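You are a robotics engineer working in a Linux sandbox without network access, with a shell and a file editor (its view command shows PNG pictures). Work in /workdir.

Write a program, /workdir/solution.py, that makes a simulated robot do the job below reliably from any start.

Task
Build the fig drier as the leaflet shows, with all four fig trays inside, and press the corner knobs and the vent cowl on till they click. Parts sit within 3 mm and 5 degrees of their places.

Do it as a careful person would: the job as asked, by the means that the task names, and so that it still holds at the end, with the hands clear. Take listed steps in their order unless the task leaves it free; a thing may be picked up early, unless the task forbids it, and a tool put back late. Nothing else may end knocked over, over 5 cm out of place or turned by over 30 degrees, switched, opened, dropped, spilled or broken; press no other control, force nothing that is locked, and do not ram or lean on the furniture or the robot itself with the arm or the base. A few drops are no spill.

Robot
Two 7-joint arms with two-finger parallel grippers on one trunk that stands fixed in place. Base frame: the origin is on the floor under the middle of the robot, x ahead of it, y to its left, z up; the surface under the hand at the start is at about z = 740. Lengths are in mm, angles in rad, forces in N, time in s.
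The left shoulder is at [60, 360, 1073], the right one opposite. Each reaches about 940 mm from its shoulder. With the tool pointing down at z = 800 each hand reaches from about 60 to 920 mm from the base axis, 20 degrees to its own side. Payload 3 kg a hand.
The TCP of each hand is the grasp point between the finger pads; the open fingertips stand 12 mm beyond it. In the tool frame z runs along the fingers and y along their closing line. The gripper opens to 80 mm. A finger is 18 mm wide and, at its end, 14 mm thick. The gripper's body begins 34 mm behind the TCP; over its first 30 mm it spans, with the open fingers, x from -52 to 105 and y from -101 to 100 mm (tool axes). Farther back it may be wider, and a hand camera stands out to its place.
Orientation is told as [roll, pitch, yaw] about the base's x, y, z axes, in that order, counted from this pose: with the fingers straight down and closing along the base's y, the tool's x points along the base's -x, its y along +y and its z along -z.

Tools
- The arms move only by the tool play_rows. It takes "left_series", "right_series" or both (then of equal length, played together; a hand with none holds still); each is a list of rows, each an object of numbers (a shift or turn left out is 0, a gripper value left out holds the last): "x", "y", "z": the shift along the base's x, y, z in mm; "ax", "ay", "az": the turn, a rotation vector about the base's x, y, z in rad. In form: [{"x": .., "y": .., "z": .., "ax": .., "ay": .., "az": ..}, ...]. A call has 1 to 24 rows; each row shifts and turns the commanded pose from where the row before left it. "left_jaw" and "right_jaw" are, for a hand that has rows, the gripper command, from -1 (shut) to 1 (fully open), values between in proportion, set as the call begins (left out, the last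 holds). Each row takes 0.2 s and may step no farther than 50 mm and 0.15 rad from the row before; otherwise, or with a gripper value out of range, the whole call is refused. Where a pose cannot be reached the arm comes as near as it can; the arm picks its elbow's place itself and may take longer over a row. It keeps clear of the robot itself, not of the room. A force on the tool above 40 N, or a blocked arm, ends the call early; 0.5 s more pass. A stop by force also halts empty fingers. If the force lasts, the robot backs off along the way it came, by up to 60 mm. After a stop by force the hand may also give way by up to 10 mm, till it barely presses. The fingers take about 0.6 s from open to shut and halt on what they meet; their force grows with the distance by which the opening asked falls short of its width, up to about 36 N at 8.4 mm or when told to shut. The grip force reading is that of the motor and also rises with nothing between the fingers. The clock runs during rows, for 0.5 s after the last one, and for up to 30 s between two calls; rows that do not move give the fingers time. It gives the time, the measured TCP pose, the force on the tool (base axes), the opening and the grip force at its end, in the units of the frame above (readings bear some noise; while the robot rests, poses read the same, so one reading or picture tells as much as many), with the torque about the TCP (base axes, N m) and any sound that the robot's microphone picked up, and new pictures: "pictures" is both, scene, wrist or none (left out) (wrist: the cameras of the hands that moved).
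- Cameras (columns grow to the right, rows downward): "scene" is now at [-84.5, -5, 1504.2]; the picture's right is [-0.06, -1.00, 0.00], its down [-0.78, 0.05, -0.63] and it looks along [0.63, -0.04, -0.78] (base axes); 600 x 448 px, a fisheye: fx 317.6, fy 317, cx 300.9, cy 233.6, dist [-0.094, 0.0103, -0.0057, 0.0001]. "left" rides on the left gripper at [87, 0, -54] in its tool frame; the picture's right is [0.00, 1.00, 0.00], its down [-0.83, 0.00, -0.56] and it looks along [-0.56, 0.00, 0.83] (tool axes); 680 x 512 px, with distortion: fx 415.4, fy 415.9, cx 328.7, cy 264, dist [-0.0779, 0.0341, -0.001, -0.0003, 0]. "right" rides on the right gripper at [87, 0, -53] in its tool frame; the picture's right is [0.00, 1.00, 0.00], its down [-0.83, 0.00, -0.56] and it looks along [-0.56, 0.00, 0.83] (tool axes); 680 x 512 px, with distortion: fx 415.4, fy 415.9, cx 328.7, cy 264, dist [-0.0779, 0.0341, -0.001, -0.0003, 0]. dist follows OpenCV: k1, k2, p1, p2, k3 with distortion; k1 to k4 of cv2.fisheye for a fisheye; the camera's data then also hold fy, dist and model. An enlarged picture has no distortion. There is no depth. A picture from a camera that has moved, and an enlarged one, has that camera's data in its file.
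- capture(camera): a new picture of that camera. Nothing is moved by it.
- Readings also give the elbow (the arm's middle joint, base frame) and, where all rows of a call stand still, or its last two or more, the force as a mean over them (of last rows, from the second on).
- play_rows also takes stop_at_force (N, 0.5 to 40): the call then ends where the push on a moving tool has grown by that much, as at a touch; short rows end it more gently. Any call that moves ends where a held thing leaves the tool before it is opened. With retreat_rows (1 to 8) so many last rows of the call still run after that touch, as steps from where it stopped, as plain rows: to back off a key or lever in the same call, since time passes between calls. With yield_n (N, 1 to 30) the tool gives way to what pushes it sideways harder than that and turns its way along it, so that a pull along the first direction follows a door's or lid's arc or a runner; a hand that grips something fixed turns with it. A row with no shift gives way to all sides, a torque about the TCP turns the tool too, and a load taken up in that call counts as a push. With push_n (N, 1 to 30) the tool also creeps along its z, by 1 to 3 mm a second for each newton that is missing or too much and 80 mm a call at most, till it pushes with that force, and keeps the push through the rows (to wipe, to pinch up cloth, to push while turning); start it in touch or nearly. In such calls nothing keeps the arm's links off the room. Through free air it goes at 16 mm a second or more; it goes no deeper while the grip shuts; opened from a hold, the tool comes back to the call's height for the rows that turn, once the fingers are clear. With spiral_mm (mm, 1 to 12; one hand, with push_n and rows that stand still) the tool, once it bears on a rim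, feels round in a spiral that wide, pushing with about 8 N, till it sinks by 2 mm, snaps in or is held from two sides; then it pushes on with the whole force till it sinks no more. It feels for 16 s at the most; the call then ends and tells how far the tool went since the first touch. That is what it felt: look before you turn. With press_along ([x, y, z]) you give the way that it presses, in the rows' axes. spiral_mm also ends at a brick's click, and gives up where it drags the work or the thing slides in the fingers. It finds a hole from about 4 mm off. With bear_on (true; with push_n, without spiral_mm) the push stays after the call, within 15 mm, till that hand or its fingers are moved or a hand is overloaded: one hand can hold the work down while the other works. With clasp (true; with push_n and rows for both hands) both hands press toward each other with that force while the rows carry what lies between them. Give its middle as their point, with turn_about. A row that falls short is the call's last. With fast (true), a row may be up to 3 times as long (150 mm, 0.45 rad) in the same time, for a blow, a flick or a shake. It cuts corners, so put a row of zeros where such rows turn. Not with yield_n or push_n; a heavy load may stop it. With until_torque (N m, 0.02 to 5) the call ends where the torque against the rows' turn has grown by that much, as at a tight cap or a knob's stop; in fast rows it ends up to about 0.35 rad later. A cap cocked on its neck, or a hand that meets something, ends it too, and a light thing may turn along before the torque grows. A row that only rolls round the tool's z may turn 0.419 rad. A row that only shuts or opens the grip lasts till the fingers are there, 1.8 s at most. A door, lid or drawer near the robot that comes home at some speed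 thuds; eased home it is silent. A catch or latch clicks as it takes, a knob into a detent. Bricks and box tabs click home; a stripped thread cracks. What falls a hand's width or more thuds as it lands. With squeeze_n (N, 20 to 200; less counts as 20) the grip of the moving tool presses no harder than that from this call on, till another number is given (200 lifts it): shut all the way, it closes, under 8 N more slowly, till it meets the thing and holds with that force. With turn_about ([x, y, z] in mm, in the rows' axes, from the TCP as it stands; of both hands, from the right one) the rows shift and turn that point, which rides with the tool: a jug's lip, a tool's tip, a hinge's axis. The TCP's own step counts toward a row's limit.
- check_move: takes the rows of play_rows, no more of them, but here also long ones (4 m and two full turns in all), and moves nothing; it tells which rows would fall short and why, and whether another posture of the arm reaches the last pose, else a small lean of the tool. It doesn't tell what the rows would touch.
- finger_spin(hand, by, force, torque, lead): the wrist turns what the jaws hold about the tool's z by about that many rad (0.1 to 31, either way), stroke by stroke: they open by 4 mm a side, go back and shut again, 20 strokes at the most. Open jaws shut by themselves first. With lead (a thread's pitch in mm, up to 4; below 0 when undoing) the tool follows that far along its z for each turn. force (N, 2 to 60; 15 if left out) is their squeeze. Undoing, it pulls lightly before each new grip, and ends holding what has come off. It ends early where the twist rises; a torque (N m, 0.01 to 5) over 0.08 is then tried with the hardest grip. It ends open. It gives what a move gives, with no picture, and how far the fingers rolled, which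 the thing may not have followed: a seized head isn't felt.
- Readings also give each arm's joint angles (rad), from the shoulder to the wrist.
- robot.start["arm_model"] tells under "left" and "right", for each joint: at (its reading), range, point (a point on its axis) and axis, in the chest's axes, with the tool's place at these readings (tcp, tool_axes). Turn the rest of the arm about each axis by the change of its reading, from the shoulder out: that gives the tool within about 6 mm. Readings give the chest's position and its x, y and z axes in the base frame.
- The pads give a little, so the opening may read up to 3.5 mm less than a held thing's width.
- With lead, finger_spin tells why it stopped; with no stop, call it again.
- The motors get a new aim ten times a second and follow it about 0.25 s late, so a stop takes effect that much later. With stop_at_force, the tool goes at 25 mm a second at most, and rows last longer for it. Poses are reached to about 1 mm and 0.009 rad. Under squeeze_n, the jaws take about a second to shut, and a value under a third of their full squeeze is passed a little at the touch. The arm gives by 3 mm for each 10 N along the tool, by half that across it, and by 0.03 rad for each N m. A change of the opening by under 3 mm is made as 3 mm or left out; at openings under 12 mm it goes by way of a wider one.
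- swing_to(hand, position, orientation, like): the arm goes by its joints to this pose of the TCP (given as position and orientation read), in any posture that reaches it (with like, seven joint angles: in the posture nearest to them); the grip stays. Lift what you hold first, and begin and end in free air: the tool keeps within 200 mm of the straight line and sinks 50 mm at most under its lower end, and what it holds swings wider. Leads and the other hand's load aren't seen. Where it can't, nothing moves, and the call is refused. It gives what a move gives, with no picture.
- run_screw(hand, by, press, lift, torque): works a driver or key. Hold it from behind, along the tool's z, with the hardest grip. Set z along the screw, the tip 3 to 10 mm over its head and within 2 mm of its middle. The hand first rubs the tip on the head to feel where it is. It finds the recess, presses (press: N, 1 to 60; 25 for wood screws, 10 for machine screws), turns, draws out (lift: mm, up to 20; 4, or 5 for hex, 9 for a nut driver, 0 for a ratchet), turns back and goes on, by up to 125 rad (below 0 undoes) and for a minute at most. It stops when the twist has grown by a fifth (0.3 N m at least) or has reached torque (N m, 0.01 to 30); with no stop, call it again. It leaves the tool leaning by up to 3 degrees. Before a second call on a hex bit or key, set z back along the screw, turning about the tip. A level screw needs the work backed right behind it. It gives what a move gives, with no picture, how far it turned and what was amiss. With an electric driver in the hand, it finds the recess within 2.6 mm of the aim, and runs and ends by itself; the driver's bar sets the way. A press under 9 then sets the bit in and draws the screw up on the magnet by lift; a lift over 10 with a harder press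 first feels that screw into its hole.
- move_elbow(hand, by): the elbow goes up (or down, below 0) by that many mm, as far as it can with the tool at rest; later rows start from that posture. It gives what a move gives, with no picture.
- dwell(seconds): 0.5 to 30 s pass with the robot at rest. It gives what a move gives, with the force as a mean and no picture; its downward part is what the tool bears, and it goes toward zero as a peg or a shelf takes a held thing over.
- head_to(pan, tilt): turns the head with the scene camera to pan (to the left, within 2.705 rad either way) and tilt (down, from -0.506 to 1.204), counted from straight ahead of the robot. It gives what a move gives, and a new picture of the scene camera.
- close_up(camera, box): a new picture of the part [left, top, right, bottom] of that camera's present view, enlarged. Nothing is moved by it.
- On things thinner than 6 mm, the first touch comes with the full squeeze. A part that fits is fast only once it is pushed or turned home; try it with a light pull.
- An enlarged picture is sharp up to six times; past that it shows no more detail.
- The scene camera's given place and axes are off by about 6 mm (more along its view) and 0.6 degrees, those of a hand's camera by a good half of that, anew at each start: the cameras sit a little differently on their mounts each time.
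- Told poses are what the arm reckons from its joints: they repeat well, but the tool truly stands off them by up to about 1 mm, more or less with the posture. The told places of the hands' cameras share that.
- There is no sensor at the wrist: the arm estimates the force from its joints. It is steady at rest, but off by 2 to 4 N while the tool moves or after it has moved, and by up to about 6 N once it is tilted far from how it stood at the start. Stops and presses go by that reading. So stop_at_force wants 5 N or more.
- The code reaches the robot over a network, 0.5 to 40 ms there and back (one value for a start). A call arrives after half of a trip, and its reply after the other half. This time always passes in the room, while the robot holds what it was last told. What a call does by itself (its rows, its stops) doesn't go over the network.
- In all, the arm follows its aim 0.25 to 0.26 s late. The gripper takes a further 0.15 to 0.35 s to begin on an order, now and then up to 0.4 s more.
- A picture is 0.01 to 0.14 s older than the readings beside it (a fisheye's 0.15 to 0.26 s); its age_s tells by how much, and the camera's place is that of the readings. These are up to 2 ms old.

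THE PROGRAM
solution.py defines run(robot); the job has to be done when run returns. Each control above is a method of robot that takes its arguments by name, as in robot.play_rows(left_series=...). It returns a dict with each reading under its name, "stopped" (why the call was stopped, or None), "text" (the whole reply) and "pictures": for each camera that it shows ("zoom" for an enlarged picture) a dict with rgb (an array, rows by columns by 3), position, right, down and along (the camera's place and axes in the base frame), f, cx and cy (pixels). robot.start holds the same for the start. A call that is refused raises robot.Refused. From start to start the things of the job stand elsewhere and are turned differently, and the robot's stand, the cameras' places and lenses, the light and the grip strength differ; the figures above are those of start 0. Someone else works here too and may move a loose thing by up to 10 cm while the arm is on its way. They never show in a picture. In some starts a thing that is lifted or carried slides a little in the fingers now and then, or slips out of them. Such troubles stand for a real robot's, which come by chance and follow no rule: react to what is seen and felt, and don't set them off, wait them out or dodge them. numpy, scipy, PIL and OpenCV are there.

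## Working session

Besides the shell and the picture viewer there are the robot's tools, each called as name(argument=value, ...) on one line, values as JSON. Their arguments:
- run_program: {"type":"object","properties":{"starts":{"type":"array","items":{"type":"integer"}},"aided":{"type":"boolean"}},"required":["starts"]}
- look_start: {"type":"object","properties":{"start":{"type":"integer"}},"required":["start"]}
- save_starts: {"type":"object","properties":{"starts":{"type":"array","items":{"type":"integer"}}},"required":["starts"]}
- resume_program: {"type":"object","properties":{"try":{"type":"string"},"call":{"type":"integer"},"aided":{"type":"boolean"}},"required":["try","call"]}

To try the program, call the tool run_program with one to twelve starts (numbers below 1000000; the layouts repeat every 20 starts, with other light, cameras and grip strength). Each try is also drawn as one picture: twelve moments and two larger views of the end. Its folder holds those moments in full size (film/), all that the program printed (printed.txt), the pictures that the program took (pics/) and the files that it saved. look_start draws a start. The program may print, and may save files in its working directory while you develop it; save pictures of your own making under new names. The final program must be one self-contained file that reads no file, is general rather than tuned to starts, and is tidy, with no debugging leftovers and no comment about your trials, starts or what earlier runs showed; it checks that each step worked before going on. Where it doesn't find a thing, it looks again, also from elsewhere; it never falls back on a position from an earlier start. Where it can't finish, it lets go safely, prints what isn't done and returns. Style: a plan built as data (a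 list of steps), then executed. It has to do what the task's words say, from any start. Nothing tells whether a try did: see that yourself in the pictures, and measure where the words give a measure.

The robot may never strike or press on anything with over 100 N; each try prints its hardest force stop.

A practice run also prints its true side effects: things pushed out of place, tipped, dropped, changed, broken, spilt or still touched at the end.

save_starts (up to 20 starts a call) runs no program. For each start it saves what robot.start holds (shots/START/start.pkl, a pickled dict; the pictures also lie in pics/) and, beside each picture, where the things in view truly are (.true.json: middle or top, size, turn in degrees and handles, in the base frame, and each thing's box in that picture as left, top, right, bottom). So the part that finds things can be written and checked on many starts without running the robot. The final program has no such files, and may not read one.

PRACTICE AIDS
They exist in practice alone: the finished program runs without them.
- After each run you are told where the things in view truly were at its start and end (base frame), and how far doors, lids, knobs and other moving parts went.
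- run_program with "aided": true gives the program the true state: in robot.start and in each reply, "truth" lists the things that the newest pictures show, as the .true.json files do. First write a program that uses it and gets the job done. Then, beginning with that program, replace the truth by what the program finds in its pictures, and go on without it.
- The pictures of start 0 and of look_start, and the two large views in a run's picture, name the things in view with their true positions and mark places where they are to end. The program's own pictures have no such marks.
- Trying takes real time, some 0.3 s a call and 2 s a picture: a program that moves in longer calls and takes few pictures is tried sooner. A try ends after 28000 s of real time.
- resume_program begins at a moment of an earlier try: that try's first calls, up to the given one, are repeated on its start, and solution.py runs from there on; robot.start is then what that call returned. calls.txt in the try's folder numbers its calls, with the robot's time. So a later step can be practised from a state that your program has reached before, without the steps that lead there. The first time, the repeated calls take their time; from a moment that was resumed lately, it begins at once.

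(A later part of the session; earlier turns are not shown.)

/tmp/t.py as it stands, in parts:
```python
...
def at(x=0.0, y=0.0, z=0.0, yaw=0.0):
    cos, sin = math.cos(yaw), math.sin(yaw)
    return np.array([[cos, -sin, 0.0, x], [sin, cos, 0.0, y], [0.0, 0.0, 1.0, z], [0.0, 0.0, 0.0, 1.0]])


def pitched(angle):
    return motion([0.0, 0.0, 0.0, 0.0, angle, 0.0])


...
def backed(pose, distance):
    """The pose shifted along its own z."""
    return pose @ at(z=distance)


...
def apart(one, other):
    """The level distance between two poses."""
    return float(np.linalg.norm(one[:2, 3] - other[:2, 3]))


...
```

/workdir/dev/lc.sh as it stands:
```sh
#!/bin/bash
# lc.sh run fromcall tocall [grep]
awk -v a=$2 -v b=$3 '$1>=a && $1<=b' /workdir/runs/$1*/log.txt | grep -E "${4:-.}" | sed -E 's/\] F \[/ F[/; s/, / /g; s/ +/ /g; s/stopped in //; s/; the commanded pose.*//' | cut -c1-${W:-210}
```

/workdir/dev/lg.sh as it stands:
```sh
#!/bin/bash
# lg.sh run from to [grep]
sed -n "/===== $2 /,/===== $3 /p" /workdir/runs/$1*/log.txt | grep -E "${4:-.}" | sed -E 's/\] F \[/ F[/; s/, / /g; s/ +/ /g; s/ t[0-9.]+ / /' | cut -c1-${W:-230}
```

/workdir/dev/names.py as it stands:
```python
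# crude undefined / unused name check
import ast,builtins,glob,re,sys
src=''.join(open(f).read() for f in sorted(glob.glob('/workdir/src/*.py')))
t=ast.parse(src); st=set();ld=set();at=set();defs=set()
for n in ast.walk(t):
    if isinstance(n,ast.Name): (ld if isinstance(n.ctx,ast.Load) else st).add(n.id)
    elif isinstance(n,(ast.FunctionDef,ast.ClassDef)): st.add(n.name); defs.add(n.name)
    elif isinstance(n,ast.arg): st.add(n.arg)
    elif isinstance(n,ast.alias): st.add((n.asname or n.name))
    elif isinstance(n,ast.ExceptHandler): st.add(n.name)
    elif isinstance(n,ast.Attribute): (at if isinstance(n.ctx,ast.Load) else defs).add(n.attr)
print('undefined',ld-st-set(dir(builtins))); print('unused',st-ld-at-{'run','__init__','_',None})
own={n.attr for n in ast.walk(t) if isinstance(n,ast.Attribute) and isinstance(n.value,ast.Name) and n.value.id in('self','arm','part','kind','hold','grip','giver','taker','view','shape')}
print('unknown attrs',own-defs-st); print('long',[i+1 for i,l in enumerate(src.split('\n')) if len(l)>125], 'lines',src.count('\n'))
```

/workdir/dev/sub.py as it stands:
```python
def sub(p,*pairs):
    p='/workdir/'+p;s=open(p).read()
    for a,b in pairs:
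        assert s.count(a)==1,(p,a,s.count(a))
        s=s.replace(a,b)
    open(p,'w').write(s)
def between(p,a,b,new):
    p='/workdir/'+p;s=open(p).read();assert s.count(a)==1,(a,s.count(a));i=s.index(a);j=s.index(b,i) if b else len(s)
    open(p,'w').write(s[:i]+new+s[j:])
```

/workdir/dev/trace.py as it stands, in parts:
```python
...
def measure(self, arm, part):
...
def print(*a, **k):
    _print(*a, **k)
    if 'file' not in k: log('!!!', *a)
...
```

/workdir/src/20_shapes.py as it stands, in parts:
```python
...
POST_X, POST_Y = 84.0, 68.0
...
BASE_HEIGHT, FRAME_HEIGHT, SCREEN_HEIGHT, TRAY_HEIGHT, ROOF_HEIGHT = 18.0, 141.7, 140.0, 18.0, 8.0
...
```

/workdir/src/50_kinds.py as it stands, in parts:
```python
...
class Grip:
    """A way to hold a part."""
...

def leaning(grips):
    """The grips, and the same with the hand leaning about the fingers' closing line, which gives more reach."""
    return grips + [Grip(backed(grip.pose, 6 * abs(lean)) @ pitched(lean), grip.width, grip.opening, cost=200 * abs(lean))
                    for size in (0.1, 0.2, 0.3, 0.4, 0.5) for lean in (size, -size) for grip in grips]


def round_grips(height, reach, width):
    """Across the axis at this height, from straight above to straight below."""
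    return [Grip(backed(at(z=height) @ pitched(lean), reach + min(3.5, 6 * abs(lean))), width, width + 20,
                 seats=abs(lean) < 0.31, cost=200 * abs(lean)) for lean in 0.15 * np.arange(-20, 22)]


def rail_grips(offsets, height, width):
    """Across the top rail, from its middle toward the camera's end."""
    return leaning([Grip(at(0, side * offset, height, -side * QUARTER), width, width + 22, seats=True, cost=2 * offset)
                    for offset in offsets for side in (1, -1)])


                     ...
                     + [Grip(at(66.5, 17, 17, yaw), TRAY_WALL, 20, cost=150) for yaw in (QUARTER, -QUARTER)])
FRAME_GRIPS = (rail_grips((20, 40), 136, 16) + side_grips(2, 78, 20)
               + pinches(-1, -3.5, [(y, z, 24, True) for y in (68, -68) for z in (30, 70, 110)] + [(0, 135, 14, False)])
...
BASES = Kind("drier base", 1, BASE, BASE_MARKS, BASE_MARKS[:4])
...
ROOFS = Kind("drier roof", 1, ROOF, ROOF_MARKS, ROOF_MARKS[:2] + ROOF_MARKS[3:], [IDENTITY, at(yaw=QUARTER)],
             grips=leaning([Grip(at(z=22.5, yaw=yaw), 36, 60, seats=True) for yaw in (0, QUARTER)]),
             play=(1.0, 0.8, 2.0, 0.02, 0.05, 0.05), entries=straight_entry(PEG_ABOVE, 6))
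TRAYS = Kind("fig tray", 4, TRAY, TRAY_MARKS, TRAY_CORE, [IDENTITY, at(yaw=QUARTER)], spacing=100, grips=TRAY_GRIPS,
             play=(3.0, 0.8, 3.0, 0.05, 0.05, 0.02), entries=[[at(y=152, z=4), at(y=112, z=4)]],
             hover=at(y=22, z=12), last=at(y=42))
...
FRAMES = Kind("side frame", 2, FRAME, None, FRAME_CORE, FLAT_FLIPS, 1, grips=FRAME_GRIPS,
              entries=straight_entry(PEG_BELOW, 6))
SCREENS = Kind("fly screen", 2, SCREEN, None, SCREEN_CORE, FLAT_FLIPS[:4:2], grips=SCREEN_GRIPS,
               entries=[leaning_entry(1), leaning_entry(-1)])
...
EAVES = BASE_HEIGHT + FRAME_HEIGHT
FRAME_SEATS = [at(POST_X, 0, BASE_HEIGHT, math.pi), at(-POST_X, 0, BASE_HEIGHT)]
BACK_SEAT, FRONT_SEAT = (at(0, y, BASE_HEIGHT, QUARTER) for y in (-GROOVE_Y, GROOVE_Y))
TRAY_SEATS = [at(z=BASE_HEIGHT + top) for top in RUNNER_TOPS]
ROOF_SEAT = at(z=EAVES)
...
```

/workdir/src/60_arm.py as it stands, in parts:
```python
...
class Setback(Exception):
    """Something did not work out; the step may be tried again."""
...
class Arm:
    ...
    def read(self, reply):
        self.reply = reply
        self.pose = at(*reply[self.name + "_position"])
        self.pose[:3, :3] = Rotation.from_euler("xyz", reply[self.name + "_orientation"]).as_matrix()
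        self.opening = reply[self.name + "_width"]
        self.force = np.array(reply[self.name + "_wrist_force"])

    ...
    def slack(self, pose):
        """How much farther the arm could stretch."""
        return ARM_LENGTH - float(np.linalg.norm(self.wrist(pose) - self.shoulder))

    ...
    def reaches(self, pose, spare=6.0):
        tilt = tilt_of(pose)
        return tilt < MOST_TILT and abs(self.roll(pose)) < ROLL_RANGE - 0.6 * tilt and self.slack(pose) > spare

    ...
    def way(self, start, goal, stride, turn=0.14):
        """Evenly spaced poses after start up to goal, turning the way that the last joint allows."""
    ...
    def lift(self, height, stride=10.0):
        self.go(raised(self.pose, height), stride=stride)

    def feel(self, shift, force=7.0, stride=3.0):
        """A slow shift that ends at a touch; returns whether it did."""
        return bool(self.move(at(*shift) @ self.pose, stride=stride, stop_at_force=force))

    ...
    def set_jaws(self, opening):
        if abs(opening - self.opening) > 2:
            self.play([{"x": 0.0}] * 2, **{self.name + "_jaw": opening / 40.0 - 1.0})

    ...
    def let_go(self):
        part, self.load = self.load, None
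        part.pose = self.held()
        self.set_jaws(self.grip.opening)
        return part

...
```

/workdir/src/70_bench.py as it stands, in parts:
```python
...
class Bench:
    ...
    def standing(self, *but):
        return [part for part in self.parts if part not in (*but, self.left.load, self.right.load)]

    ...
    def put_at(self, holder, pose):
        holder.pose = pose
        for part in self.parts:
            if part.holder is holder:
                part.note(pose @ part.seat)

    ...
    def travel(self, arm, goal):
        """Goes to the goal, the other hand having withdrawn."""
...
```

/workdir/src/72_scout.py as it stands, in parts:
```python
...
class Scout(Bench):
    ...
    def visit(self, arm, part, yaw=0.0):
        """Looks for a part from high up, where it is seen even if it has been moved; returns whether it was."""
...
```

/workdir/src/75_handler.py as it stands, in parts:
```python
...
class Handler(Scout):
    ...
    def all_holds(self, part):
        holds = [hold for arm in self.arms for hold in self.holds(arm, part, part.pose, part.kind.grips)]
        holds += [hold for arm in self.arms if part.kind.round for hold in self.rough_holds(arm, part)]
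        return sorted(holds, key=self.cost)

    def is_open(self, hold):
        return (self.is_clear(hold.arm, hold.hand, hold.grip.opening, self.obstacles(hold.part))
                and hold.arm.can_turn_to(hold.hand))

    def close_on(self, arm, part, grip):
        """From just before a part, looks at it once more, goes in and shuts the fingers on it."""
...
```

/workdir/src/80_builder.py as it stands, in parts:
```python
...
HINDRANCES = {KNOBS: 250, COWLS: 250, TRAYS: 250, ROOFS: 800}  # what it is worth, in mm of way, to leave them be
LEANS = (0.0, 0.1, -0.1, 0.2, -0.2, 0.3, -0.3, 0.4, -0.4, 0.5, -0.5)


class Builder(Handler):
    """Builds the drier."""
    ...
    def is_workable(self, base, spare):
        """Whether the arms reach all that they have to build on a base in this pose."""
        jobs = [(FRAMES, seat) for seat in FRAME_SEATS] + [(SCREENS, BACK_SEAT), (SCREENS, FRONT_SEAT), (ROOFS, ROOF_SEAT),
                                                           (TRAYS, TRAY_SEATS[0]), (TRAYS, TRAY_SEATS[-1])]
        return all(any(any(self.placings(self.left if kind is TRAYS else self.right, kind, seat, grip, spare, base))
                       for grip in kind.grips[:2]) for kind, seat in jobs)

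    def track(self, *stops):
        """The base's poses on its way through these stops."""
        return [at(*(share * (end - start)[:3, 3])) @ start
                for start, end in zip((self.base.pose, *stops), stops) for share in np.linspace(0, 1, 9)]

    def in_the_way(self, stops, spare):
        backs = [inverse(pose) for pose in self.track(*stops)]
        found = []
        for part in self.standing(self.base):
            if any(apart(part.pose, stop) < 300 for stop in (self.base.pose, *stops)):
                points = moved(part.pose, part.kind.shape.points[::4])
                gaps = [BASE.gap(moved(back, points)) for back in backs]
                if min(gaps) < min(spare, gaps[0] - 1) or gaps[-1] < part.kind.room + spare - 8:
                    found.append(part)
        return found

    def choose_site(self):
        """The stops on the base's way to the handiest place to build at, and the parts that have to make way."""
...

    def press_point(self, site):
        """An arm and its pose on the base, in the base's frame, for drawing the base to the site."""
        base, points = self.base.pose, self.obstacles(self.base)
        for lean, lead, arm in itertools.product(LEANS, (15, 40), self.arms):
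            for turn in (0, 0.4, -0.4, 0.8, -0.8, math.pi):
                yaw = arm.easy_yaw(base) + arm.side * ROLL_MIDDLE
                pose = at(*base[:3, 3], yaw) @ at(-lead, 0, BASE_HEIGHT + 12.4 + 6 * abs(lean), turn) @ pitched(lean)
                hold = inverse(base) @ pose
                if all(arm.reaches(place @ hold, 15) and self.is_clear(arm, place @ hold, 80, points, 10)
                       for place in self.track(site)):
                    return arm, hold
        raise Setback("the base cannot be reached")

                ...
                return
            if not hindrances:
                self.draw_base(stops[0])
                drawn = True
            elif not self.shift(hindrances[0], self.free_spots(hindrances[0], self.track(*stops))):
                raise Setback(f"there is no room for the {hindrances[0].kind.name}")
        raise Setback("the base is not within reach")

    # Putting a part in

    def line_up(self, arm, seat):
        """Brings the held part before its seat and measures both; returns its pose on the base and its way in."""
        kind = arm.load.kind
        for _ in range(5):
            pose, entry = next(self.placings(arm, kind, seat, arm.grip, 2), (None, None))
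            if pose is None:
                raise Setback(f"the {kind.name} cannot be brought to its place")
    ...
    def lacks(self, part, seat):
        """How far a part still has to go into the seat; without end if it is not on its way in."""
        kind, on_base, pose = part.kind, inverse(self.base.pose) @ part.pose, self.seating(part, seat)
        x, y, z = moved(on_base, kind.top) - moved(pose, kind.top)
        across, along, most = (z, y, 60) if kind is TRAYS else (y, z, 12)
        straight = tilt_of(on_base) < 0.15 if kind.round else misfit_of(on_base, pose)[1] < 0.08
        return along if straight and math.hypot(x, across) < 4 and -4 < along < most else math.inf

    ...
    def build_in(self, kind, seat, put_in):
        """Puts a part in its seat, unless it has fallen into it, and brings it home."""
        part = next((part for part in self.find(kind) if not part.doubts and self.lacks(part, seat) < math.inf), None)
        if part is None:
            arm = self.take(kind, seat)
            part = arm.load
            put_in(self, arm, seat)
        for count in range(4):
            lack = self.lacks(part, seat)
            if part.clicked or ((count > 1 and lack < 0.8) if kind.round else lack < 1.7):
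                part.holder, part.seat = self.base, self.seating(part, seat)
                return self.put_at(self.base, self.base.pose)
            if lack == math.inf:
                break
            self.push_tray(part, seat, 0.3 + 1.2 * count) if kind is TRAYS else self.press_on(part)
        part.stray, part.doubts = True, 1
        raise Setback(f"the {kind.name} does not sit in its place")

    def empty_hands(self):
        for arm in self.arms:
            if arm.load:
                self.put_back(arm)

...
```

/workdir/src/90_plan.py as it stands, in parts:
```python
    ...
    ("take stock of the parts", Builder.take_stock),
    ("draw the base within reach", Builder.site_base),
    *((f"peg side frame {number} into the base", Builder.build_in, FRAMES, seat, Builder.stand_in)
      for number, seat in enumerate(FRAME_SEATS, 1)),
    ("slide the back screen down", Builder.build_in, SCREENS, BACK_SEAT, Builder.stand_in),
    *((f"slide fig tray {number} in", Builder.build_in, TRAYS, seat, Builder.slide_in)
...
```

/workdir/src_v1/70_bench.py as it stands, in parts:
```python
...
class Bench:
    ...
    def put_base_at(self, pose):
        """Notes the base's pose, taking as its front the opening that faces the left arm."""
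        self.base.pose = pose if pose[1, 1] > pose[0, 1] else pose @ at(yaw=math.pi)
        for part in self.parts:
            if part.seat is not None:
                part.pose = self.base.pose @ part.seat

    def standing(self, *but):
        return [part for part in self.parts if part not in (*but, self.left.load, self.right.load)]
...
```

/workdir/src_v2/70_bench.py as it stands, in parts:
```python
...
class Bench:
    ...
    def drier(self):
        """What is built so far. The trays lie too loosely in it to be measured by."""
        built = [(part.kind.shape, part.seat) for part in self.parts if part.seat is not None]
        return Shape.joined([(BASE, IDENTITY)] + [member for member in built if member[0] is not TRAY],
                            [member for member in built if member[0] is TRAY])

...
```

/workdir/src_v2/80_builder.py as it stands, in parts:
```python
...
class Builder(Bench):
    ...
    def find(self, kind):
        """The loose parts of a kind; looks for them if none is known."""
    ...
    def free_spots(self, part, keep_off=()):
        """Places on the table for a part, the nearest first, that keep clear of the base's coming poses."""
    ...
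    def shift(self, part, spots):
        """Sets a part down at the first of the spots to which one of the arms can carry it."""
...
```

```bash
cd /workdir && dev/lc.sh 023_start13 68 76 | cut -c1-230; dev/lc.sh 023_start13 632 642 | cut -c1-230; for s in 2 10 11 12; do dev/lg.sh 022_start$s 4 5 'feel<draw_base' | cut -c1-170 | tail -2; done; grep -n "30, stride=5" solution.py
```

```text
68 draw_base<site_base l t112.7 1 [ -0.9 0.3 -38.3] -> [753.9 56.7 777.1] [-0.003 0.004 -0.414 F[-0.2 1.8 -1.4] w 80.0 
69 feel<draw_base l t114.7 7 [ 0. 0. -14.] -> [754.0 56.3 770.5] [0.0 0.0 -0.412 F[-0.6 2.1 -1.5] w 80.0 STOP touch row 7 
70 press<draw_base l t115.8 3 [ 0. 0. -3.] -> [754.1 56.0 770.5] [0.0 0.0 -0.412 F[-2.1 2.9 3.8] w 80.0 
71 press<draw_base l t116.9 3 [ 0. 0. -3.] -> [754.1 56.0 770.5] [0.0 -0.002 -0.412 F[-2.5 4.0 8.2] w 80.0 
72 press<draw_base l t118.1 3 [ 0. 0. -3.] -> [754.1 56.0 770.5] [0.0 -0.002 -0.412 F[-5.3 5.5 13.4] w 80.0 
73 press<draw_base l t119.2 3 [ 0. 0. -3.] -> [754.5 55.8 770.5] [0.0 -0.002 -0.412 F[-7.6 6.5 18.8] w 80.0 
74 feel<draw_base l t120.5 24 [-111.3 -33.8 0. ] -> [750.1 55.0 770.7] [0.0 -0.012 -0.41 F[-0.4 0.7 -0.2] w 80.0 STOP touch row 4 
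75 draw_base<site_base l t122.0 5 [ 0. 0. 42.] -> [750.2 54.6 812.7] [0.002 -0.012 -0.41 F[-1.1 1.5 -2.9] w 80.0 
76 cross<travel l t124.6 10 [-47. -6.2 158.4] -> [703.2 48.6 971.2] [-0.005 0.0 0.0 F[-0.9 1.5 -1.7] w 80.0 
632 draw_base<site_base r t1191.3 1 [ -1.5 0.2 -39.8] -> [665.0 20.3 776.6] [0.004 -0.002 0.569 F[-1.2 0.9 0.5] w 80.0 
633 feel<draw_base r t1192.8 7 [ 0. 0. -14.] -> [664.6 20.9 770.0] [0.004 -0.002 0.569 F[-1.2 -1.2 3.6] w 80.0 STOP touch row 5 
634 press<draw_base r t1194.0 3 [ 0. 0. -3.] -> [664.8 21.0 769.8] [0.0 -0.001 0.567 F[-2.5 -2.5 8.9] w 80.0 
635 press<draw_base r t1195.1 3 [ 0. 0. -3.] -> [665.4 21.1 769.9] [0.0 -0.001 0.567 F[-3.9 -3.5 15.3] w 80.0 
636 press<draw_base r t1196.3 3 [ 0. 0. -3.] -> [665.8 21.4 769.9] [0.0 -0.003 0.567 F[-2.7 -2.4 19.7] w 80.0 
637 feel<draw_base r t1199.2 12 [-55.3 -0.4 0. ] -> [622.2 22.1 770.1] [0.0 -0.012 0.566 F[-1.9 -2.9 1.5] w 80.0 STOP touch row 12 
638 draw_base<site_base r t1200.6 4 [ 0. 0. 39.] -> [622.7 21.9 809.4] [0.0 -0.014 0.565 F[-1.4 0.0 1.0] w 80.0 
639 cross<withdraw r t1206.0 24 [-278.1 -609.8 228.6] -> [344.6 -587.5 1037.9] [0.005 -0.004 0.03 F[-1.2 0.0 0.3] w 80.0 
640 cross<withdraw r t1207.8 2 [-14.6 -32.1 12. ] -> [331.0 -619.3 1049.6] [0.001 -0.002 0.0 F[-2.3 -1.8 1.5] w 80.0 
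641 cross<travel l t1212.2 19 [ 244.7 -591.3 -79.2] -> [574.6 28.3 970.2] [0.002 -0.003 0.003 F[-0.3 1.5 -2.1] w 80.0 
642 fit candidates<visit BASE q=0.86 [673.1 29.0 740.3 -0.1 0.0 92.1] d [0.3 0.3 1.2 -0.0 0.1 0.2] true [672.0 29.0] z740.0 yaw-88.0 tilt0
46 feel<draw_base r 7 [ 0. 0. -14.] -> [732.9 -80.5 770.7] [0.0 -0.007 0.4 F[-2.5 0.5 1.3] w 80.0 STOP touch row 7 
50 feel<draw_base r 9 [-44.5 0.2 0. ] -> [691.5 -79.1 770.8] [0.0 -0.014 0.398 F[-1.2 -0.4 16.1] w 80.0 
50 feel<draw_base l 24 [-111.6 -37.5 0. ] -> [666.3 74.9 770.0] [0.0 -0.007 -0.332 F[1.5 -0.5 15.2] w 79.8 
51 feel<draw_base l 8 [-37.2 -12.5 0. ] -> [631.1 63.6 769.8] [0.0 -0.011 -0.33 F[8.0 2.1 12.8] w 79.8 
50 feel<draw_base l 24 [-118.7 -13.8 0. ] -> [651.3 89.6 770.2] [0.0 -0.007 -0.348 F[4.0 -1.3 14.4] w 79.6 
51 feel<draw_base l 10 [-49.5 -5.8 0. ] -> [601.8 83.2 770.3] [0.0 -0.005 -0.347 F[2.3 -1.3 19.9] w 79.6 
70 feel<draw_base r 24 [-118. 0.6 0. ] -> [642.5 -18.3 770.1] [0.002 -0.01 0.456 F[5.0 -1.5 15.2] w 79.9 
71 feel<draw_base r 7 [-34.4 0.2 0. ] -> [607.5 -17.6 770.1] [0.002 -0.009 0.456 F[4.7 0.0 18.4] w 79.9 
1786:        arm.feel((site - self.base.pose)[:3, 3] * (1, 1, 0), 30, stride=5)
```

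View /workdir/pics/m.png

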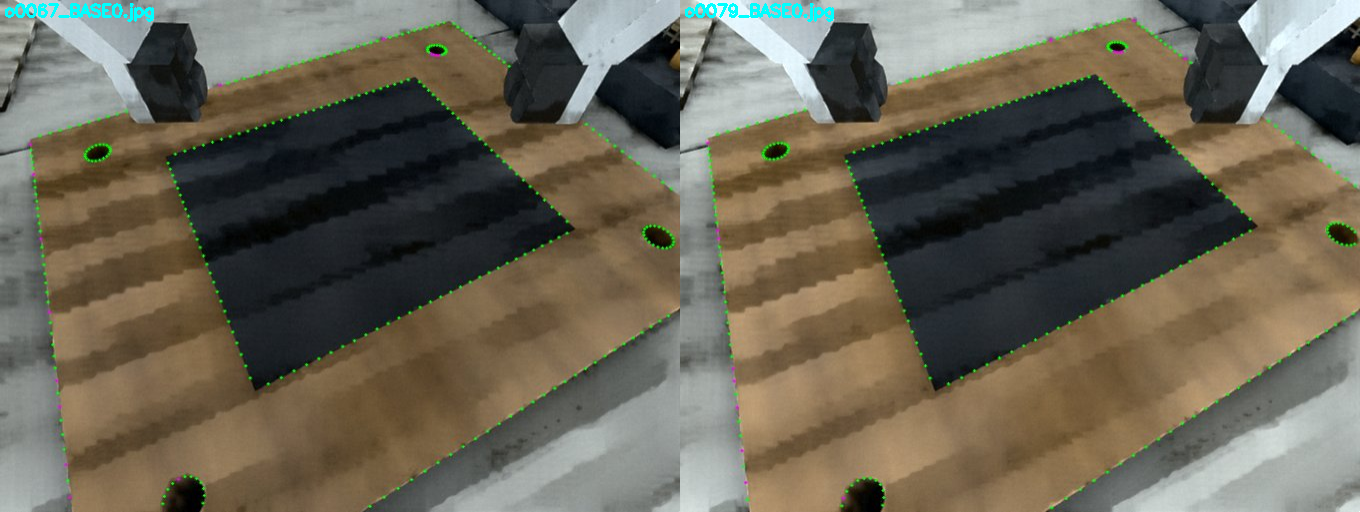

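```bash
cd /workdir && cat > solution.py <<'E'
import numpy as np
def run(robot):
    for i in range(22):
        r = robot.play_rows(left_series=[{"x": -2.0, "y": -0.6}], pictures="wrist" if i % 4 == 3 else "none")
        t = [t for t in r.get("truth") or [] if t["name"] == "drier base"]
        print(r["left_position"], r["left_wrist_force"], r["left_moment"], r["left_width"], r["stopped"] and r["stopped"][:60], t and i % 4 == 3 and t[0]["centre"][:2])
E
sed -n 33p runs/023_start13/calls.txt; sed -n 73p runs/023_start13/calls.txt
```

```text
33 53.6 s close_up
73 119.2 s play_rows
```

resume_program(try="023_start13", call=73, aided=true)

```text
start 13: the program ran to its end; ended at 136 s after 22 calls; force stops 0; side effects: drier base is still touched; picture: runs/024_start13/film.png
truly, at the start (base frame, mm): drier base middle [767.0, 49.0, 749.0], turned -86.0 degrees; side frame middle [835.0, -136.0, 835.0], turned 90.0 degrees; side frame middle [835.0, -284.0, 835.0], turned -90.0 degrees; fly screen middle [835.0, -180.0, 815.0], turned 0.0 degrees; fly screen middle [835.0, -230.0, 815.0], turned 0.0 degrees; fig tray middle [605.0, 268.0, 749.0], turned -80.0 degrees; fig tray middle [589.0, 481.0, 749.0], turned 91.0 degrees; fig tray middle [790.0, 266.0, 749.0], turned -83.0 degrees; fig tray middle [778.0, 494.0, 749.0], turned -59.0 degrees; drier roof middle [636.0, -235.0, 752.0], turned -91.0 degrees; corner knob middle [773.0, -377.0, 750.0], turned 41.0 degrees; corner knob middle [627.0, -5.0, 750.0], turned -96.0 degrees; corner knob middle [713.0, -489.0, 750.0], turned 144.0 degrees; corner knob middle [615.0, -486.0, 750.0], turned 115.0 degrees; vent cowl middle [652.0, -390.0, 758.0], turned -135.0 degrees
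truly, at the end (base frame, mm): drier base middle [765.0, 49.0, 749.0], turned -86.0 degrees; side frame middle [835.0, -136.0, 835.0], turned 90.0 degrees; side frame middle [835.0, -284.0, 835.0], turned -90.0 degrees; fly screen middle [835.0, -180.0, 815.0], turned 0.0 degrees; fly screen middle [835.0, -230.0, 815.0], turned 0.0 degrees; fig tray middle [605.0, 268.0, 749.0], turned -80.0 degrees; fig tray middle [589.0, 481.0, 749.0], turned 91.0 degrees; fig tray middle [790.0, 266.0, 749.0], turned -83.0 degrees; fig tray middle [778.0, 494.0, 749.0], turned -59.0 degrees; drier roof middle [636.0, -235.0, 752.0], turned -91.0 degrees; corner knob middle [773.0, -377.0, 750.0], turned 41.0 degrees; corner knob middle [574.0, -394.0, 750.0], turned -124.0 degrees; corner knob middle [713.0, -489.0, 750.0], turned 144.0 degrees; corner knob middle [615.0, -486.0, 750.0], turned 115.0 degrees; vent cowl middle [652.0, -390.0, 758.0], turned -135.0 degrees
[754.6, 56.0, 770.9] [-1.6, 5.1, 17.2] [-0.03, 0.06, -0.06] 80.0 None False
[754.5, 56.0, 771.0] [3.9, 5.6, 15.7] [-0.11, 0.0, -0.09] 80.0 None False
[752.6, 54.7, 770.7] [5.2, 3.2, 14.1] [-0.08, 0.1, 0.03] 79.6 None False
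[750.7, 53.7, 770.8] [6.6, 2.8, 14.5] [-0.2, 0.05, 0.01] 79.8 None [767.0, 49.0]
[748.9, 53.6, 770.8] [7.2, 2.9, 13.0] [-0.22, 0.0, -0.14] 79.8 None False
[747.4, 53.0, 770.6] [5.3, 3.8, 15.2] [-0.07, 0.07, 0.03] 80.0 None False
[744.6, 52.3, 770.9] [5.3, 3.6, 15.4] [-0.07, -0.04, 0.04] 80.0 None False
[743.4, 51.6, 770.8] [4.7, 3.8, 15.5] [-0.09, -0.01, 0.13] 79.8 None [766.0, 49.0]
[740.9, 51.0, 770.8] [4.6, 3.4, 14.3] [-0.2, -0.06, 0.12] 80.0 None False
[739.1, 50.2, 770.5] [5.6, 3.4, 15.7] [-0.17, -0.08, -0.04] 79.8 None False
[737.1, 49.6, 770.6] [5.8, 2.8, 15.6] [-0.68, 0.18, 0.2] 80.0 None False
[734.9, 48.8, 770.6] [5.3, 2.1, 16.7] [-0.11, 0.01, 0.02] 80.0 None [766.0, 49.0]
[732.8, 48.2, 770.6] [5.4, 2.0, 16.6] [-0.05, -0.03, 0.1] 80.0 None False
[731.0, 47.8, 770.8] [5.1, 1.5, 16.1] [-0.03, -0.02, 0.15] 80.0 None False
[728.9, 47.2, 770.7] [6.0, 2.4, 16.3] [-0.2, 0.09, 0.17] 79.8 None False
[727.4, 46.2, 770.6] [5.8, 2.5, 16.7] [-0.16, -0.06, 0.12] 79.6 None [766.0, 49.0]
[725.1, 45.8, 770.8] [6.5, 2.3, 16.5] [-0.23, -0.02, 0.07] 80.0 None False
[723.5, 45.3, 770.7] [6.7, 2.2, 16.3] [-0.11, 0.02, -0.01] 79.8 None False
[720.7, 44.0, 771.0] [6.1, 0.9, 16.3] [0.07, -0.14, -0.03] 79.8 None False
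[719.1, 43.4, 770.7] [5.7, 1.8, 16.0] [-0.02, 0.01, 0.11] 80.0 None [766.0, 49.0]
[717.1, 43.0, 770.6] [5.5, 3.5, 22.6] [-0.64, -0.23, 0.26] 80.0 None False
[715.3, 42.5, 770.8] [4.7, 2.1, 16.6] [-0.08, -0.06, 0.03] 79.8 None False
```

```bash
cd /workdir && cat > solution.py <<'E'
import numpy as np
def run(robot):
    def go(rows, show=True, **k):
        r = robot.play_rows(left_series=rows, pictures="wrist" if show else "none", **k)
        t = [t for t in r.get("truth") or [] if t["name"] == "drier base"]
        if show: print(r["left_position"], r["left_wrist_force"], r["stopped"] and r["stopped"][:20], t and t[0]["centre"][:2], t and t[0]["yaw"])
        return r
    go([{"z": 15}]*2, False)
    go([{"x": -14.5, "y": -3, "az": 0.12}]*4, False)
    go([{"z": -3}]*10)
    for i in range(4): go([{"x": -4.0, "y": -0.6}])
    for i in range(2): go([{"x": -4.0, "y": -0.6}]*10, stop_at_force=30)
E
```

```text
(no output)
```

resume_program(try="023_start13", call=73, aided=true)

```text
start 13: the program ran to its end; ended at 131 s after 9 calls; force stops 0; side effects: none; picture: runs/025_start13/film.png
truly, at the start (base frame, mm): drier base middle [767.0, 49.0, 749.0], turned -86.0 degrees; side frame middle [835.0, -136.0, 835.0], turned 90.0 degrees; side frame middle [835.0, -284.0, 835.0], turned -90.0 degrees; fly screen middle [835.0, -180.0, 815.0], turned 0.0 degrees; fly screen middle [835.0, -230.0, 815.0], turned 0.0 degrees; fig tray middle [605.0, 268.0, 749.0], turned -80.0 degrees; fig tray middle [589.0, 481.0, 749.0], turned 91.0 degrees; fig tray middle [790.0, 266.0, 749.0], turned -83.0 degrees; fig tray middle [778.0, 494.0, 749.0], turned -59.0 degrees; drier roof middle [636.0, -235.0, 752.0], turned -91.0 degrees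; corner knob middle [773.0, -377.0, 750.0], turned 41.0 degrees; corner knob middle [627.0, -5.0, 750.0], turned -96.0 degrees; corner knob middle [713.0, -489.0, 750.0], turned 144.0 degrees; corner knob middle [615.0, -486.0, 750.0], turned 115.0 degrees; vent cowl middle [652.0, -390.0, 758.0], turned -135.0 degrees
truly, at the end (base frame, mm): drier base middle [765.0, 49.0, 749.0], turned -86.0 degrees; side frame middle [835.0, -136.0, 835.0], turned 90.0 degrees; side frame middle [835.0, -284.0, 835.0], turned -90.0 degrees; fly screen middle [835.0, -180.0, 815.0], turned 0.0 degrees; fly screen middle [835.0, -230.0, 815.0], turned 0.0 degrees; fig tray middle [605.0, 268.0, 749.0], turned -80.0 degrees; fig tray middle [589.0, 481.0, 749.0], turned 91.0 degrees; fig tray middle [790.0, 266.0, 749.0], turned -83.0 degrees; fig tray middle [778.0, 494.0, 749.0], turned -59.0 degrees; drier roof middle [636.0, -235.0, 752.0], turned -91.0 degrees; corner knob middle [773.0, -377.0, 750.0], turned 41.0 degrees; corner knob middle [574.0, -394.0, 750.0], turned -124.0 degrees; corner knob middle [713.0, -489.0, 750.0], turned 144.0 degrees; corner knob middle [615.0, -486.0, 750.0], turned 115.0 degrees; vent cowl middle [652.0, -390.0, 758.0], turned -135.0 degrees
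[696.4, 43.7, 770.6] [-8.0, 3.5, 20.7] None [767.0, 49.0] -86.0
[696.4, 43.7, 770.6] [3.1, 2.5, 17.9] None [767.0, 49.0] -86.0
[693.3, 43.0, 770.7] [4.5, 4.1, 16.4] None [767.0, 49.0] -86.0
[688.9, 42.3, 770.6] [5.7, 0.9, 6.6] None [767.0, 49.0] -86.0
[685.3, 42.2, 770.8] [7.5, 1.9, 13.6] None [766.0, 49.0] -86.0
[673.8, 40.0, 770.6] [0.3, 1.4, -0.9] stopped in row 5 (le [765.0, 49.0] -86.0
[633.7, 33.9, 770.8] [0.1, 0.8, -2.1] None [765.0, 49.0] -86.0
```

```bash
cd /workdir && cat > /tmp/e.py <<'E'
exec(open('/workdir/dev/sub.py').read())
between('src/80_builder.py','''    def press_point''','''    # Putting a part in''','''    def clear_site(self, landmark=None):
        """Looks at the base, or at a part on it, and moves away what is in its way; returns the stops on that way."""
        self.empty_hands()
        for _ in range(10):
            base, = self.find(BASES)
            if self.visit(max(self.arms, key=lambda arm: arm.slack(base.pose)), landmark or base):
                stops, hindrances = self.choose_site()
                if not hindrances:
                    self.building = True
                    return stops
                if not self.shift(hindrances[0], self.free_spots(hindrances[0], self.track(*stops))):
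                    raise Setback(f"there is no room for the {hindrances[0].kind.name}")
        raise Setback("the way for the base cannot be cleared")

    def draw_base(self, frame, stop):
        """Takes hold of a side frame that is pegged into the base and slides the base to the stop by it."""
        holds = (hold for hold in self.all_holds(frame) if hold.grip.seats and self.is_open(hold)
                 and hold.arm.reaches(stop @ frame.seat @ hold.grip.pose))
        hold = next(holds, None)
        if hold is None:
            raise Setback("the base cannot be reached")
        arm = hold.arm
        arm.set_jaws(hold.grip.opening)
        self.travel(arm, backed(hold.hand, 35))
        self.close_on(arm, frame, hold.grip)
        start = arm.pose
        try:
            arm.feel((*(stop - self.base.pose)[:2, 3], 0), 15, stride=5)
            arm.let_go()
        finally:
            self.put_at(self.base, at(*(arm.pose - start)[:2, 3]) @ self.base.pose)
        arm.lift(35)
        self.measure(arm, frame)

    def site_base(self, seat):
        """Draws the base, by the side frame in this seat, to where the arms reach all of the drier."""
        for count in range(6):
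            frame = self.build_in(FRAMES, seat, Builder.stand_in)
            stops = self.clear_site(frame)
            if apart(stops[-1], self.base.pose) < (30 if count else 5) and self.is_workable(self.base.pose, 12) \\
                    and not self.in_the_way([self.base.pose], 4):
                return
            self.draw_base(frame, stops[0])
        raise Setback("the base is not within reach")

''')
sub('src/80_builder.py',('''LEANS = (0.0, 0.1, -0.1, 0.2, -0.2, 0.3, -0.3, 0.4, -0.4, 0.5, -0.5)
''',''),
('''        """Puts a part in its seat, unless it has fallen into it, and brings it home."""
        part = next((part for part in self.find(kind) if not part.doubts and self.lacks(part, seat) < math.inf), None)
''','''        """Puts a part in its seat, unless it is there already, brings it home and returns it."""
        self.find(kind)
        part = next((part for part in self.standing() if part.kind is kind and not part.doubts
                     and self.lacks(part, seat) < math.inf), None)
'''),
('''                return self.put_at(self.base, self.base.pose)
''','''                part.pose = self.base.pose @ part.seat
                return part
'''),
("for part in self.standing(self.base):\n            if any(apart","for part in self.standing(self.base):\n            if part.holder is not self.base and any(apart"))
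sub('src/90_plan.py',('''    ("draw the base within reach", Builder.site_base),
    *((f"peg side frame {number} into the base", Builder.build_in, FRAMES, seat, Builder.stand_in)
      for number, seat in enumerate(FRAME_SEATS, 1)),
''','''    ("clear a place to build at", Builder.clear_site),
    ("peg the nearer side frame into the base", Builder.build_in, FRAMES, NEAR_SEAT, Builder.stand_in),
    ("draw the base within reach", Builder.site_base, NEAR_SEAT),
    ("peg the other side frame into the base", Builder.build_in, FRAMES, FAR_SEAT, Builder.stand_in),
'''))
sub('src/50_kinds.py',("FRAME_SEATS = [at(POST_X, 0, BASE_HEIGHT, math.pi), at(-POST_X, 0, BASE_HEIGHT)]","NEAR_SEAT, FAR_SEAT = at(-POST_X, 0, BASE_HEIGHT), at(POST_X, 0, BASE_HEIGHT, math.pi)"))
between('src/50_kinds.py','def leaning(grips):','def round_grips','''def leaning(grips, seating=0.0):
    """The grips, and the same with the hand leaning about the fingers' closing line, which gives more reach."""
    return grips + [Grip(backed(grip.pose, 6 * size) @ pitched(lean), grip.width, grip.opening,
                         seats=size <= seating, cost=grip.cost + 200 * size)
                    for size in (0.1, 0.2, 0.3, 0.4, 0.5) for lean in (size, -size) for grip in grips]


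''')
sub('src/50_kinds.py',("def rail_grips(offsets, height, width):","def rail_grips(offsets, height, width, seating=0.0):"),("for offset in offsets for side in (1, -1)])","for offset in offsets for side in (1, -1)], seating)"),
("rail_grips((20, 40), 136, 16)","rail_grips((20, 40), 136, 16, 0.4)"))
between('src/80_builder.py','        jobs = [(FRAMES, seat)','        return all(any(any(','''        jobs = [(FRAMES, NEAR_SEAT), (FRAMES, FAR_SEAT), (SCREENS, BACK_SEAT), (SCREENS, FRONT_SEAT),
                (TRAYS, TRAY_SEATS[0]), (TRAYS, TRAY_SEATS[-1]), (ROOFS, ROOF_SEAT)]
''')
E
python3 /tmp/e.py; python3 dev/names.py; cat dev/layouts.py
```

```text
undefined set()
unused set()
unknown attrs set()
long [1201, 1457, 1689] lines 2013
import json,numpy as np,cv2
def layout(s):
    T={}
    for c in ['scene','left','right']:
        for t in json.load(open(f'/workdir/shots/{s}/pics/000_{c}.true.json'))['things']:
            T[(t['name'],tuple(t['centre']))]=t
    return list(T.values())
if __name__=='__main__':
    k=0.27
    tiles=[]
    for s in range(20):
        im=np.full((170,360,3),255,np.uint8)
        P=lambda x,y:(int((680-y)*k),int((1050-x)*k))
        for sy in (360,-360): cv2.circle(im,P(60,sy),int(800*k),(200,200,255),1)
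        for t in layout(s):
            a=np.radians(t['yaw']);R=np.array([[np.cos(a),-np.sin(a)],[np.sin(a),np.cos(a)]])
            c=np.array([[1,1],[1,-1],[-1,-1],[-1,1]])*np.array(t['size'][:2])/2@R.T+t['centre'][:2]
            col={'drier base':(0,80,160),'drier roof':(0,0,255),'fig tray':(0,160,200),'fly screen':(0,160,0)}.get(t['name'],(0,0,0))
            cv2.polylines(im,[np.array([P(*p) for p in c])],True,col,1)
        cv2.putText(im,str(s),(3,14),0,0.5,(0,0,0),1);cv2.rectangle(im,(0,0),(359,169),(128,128,128))
        tiles.append(im)
    cv2.imwrite('/workdir/pics/m.png',np.vstack([np.hstack(tiles[i:i+4]) for i in range(0,20,4)]))
```

```bash
cd /workdir && ls && wc -l src/*.py && cat dev/mk.sh
```

```text
dev
pics
runs
shots
solution.py
src
src_v1
src_v2
start0
   103 src/10_geometry.py
   162 src/20_shapes.py
   194 src/30_vision.py
   207 src/40_finding.py
   170 src/50_kinds.py
   180 src/60_arm.py
   113 src/70_bench.py
   272 src/72_scout.py
   207 src/75_handler.py
   361 src/80_builder.py
    44 src/90_plan.py
  2013 total
#!/bin/bash
# usage: [DROPS="dict(frame=.5,screen=.5,tray=.2,roof=.3,knob=.3,cowl=.5,most=4,rows=(2,30))"] [SEED=n] mk.sh [stop step] [state file]   |  mk.sh final
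cd /workdir
if [ "$1" = final ]; then cat src/*.py > solution.py; else
( cat src/*.py dev/trace.py; echo "STOP, DROPS, SEED = ${1:-99}, ${DROPS:-None}, ${SEED:-0}"; if [ -n "$2" ]; then echo "RESUME = '/workdir/$2'"; else echo "RESUME = None"; fi ) > solution.py; fi
python3 -m py_compile solution.py && rm -rf __pycache__
```

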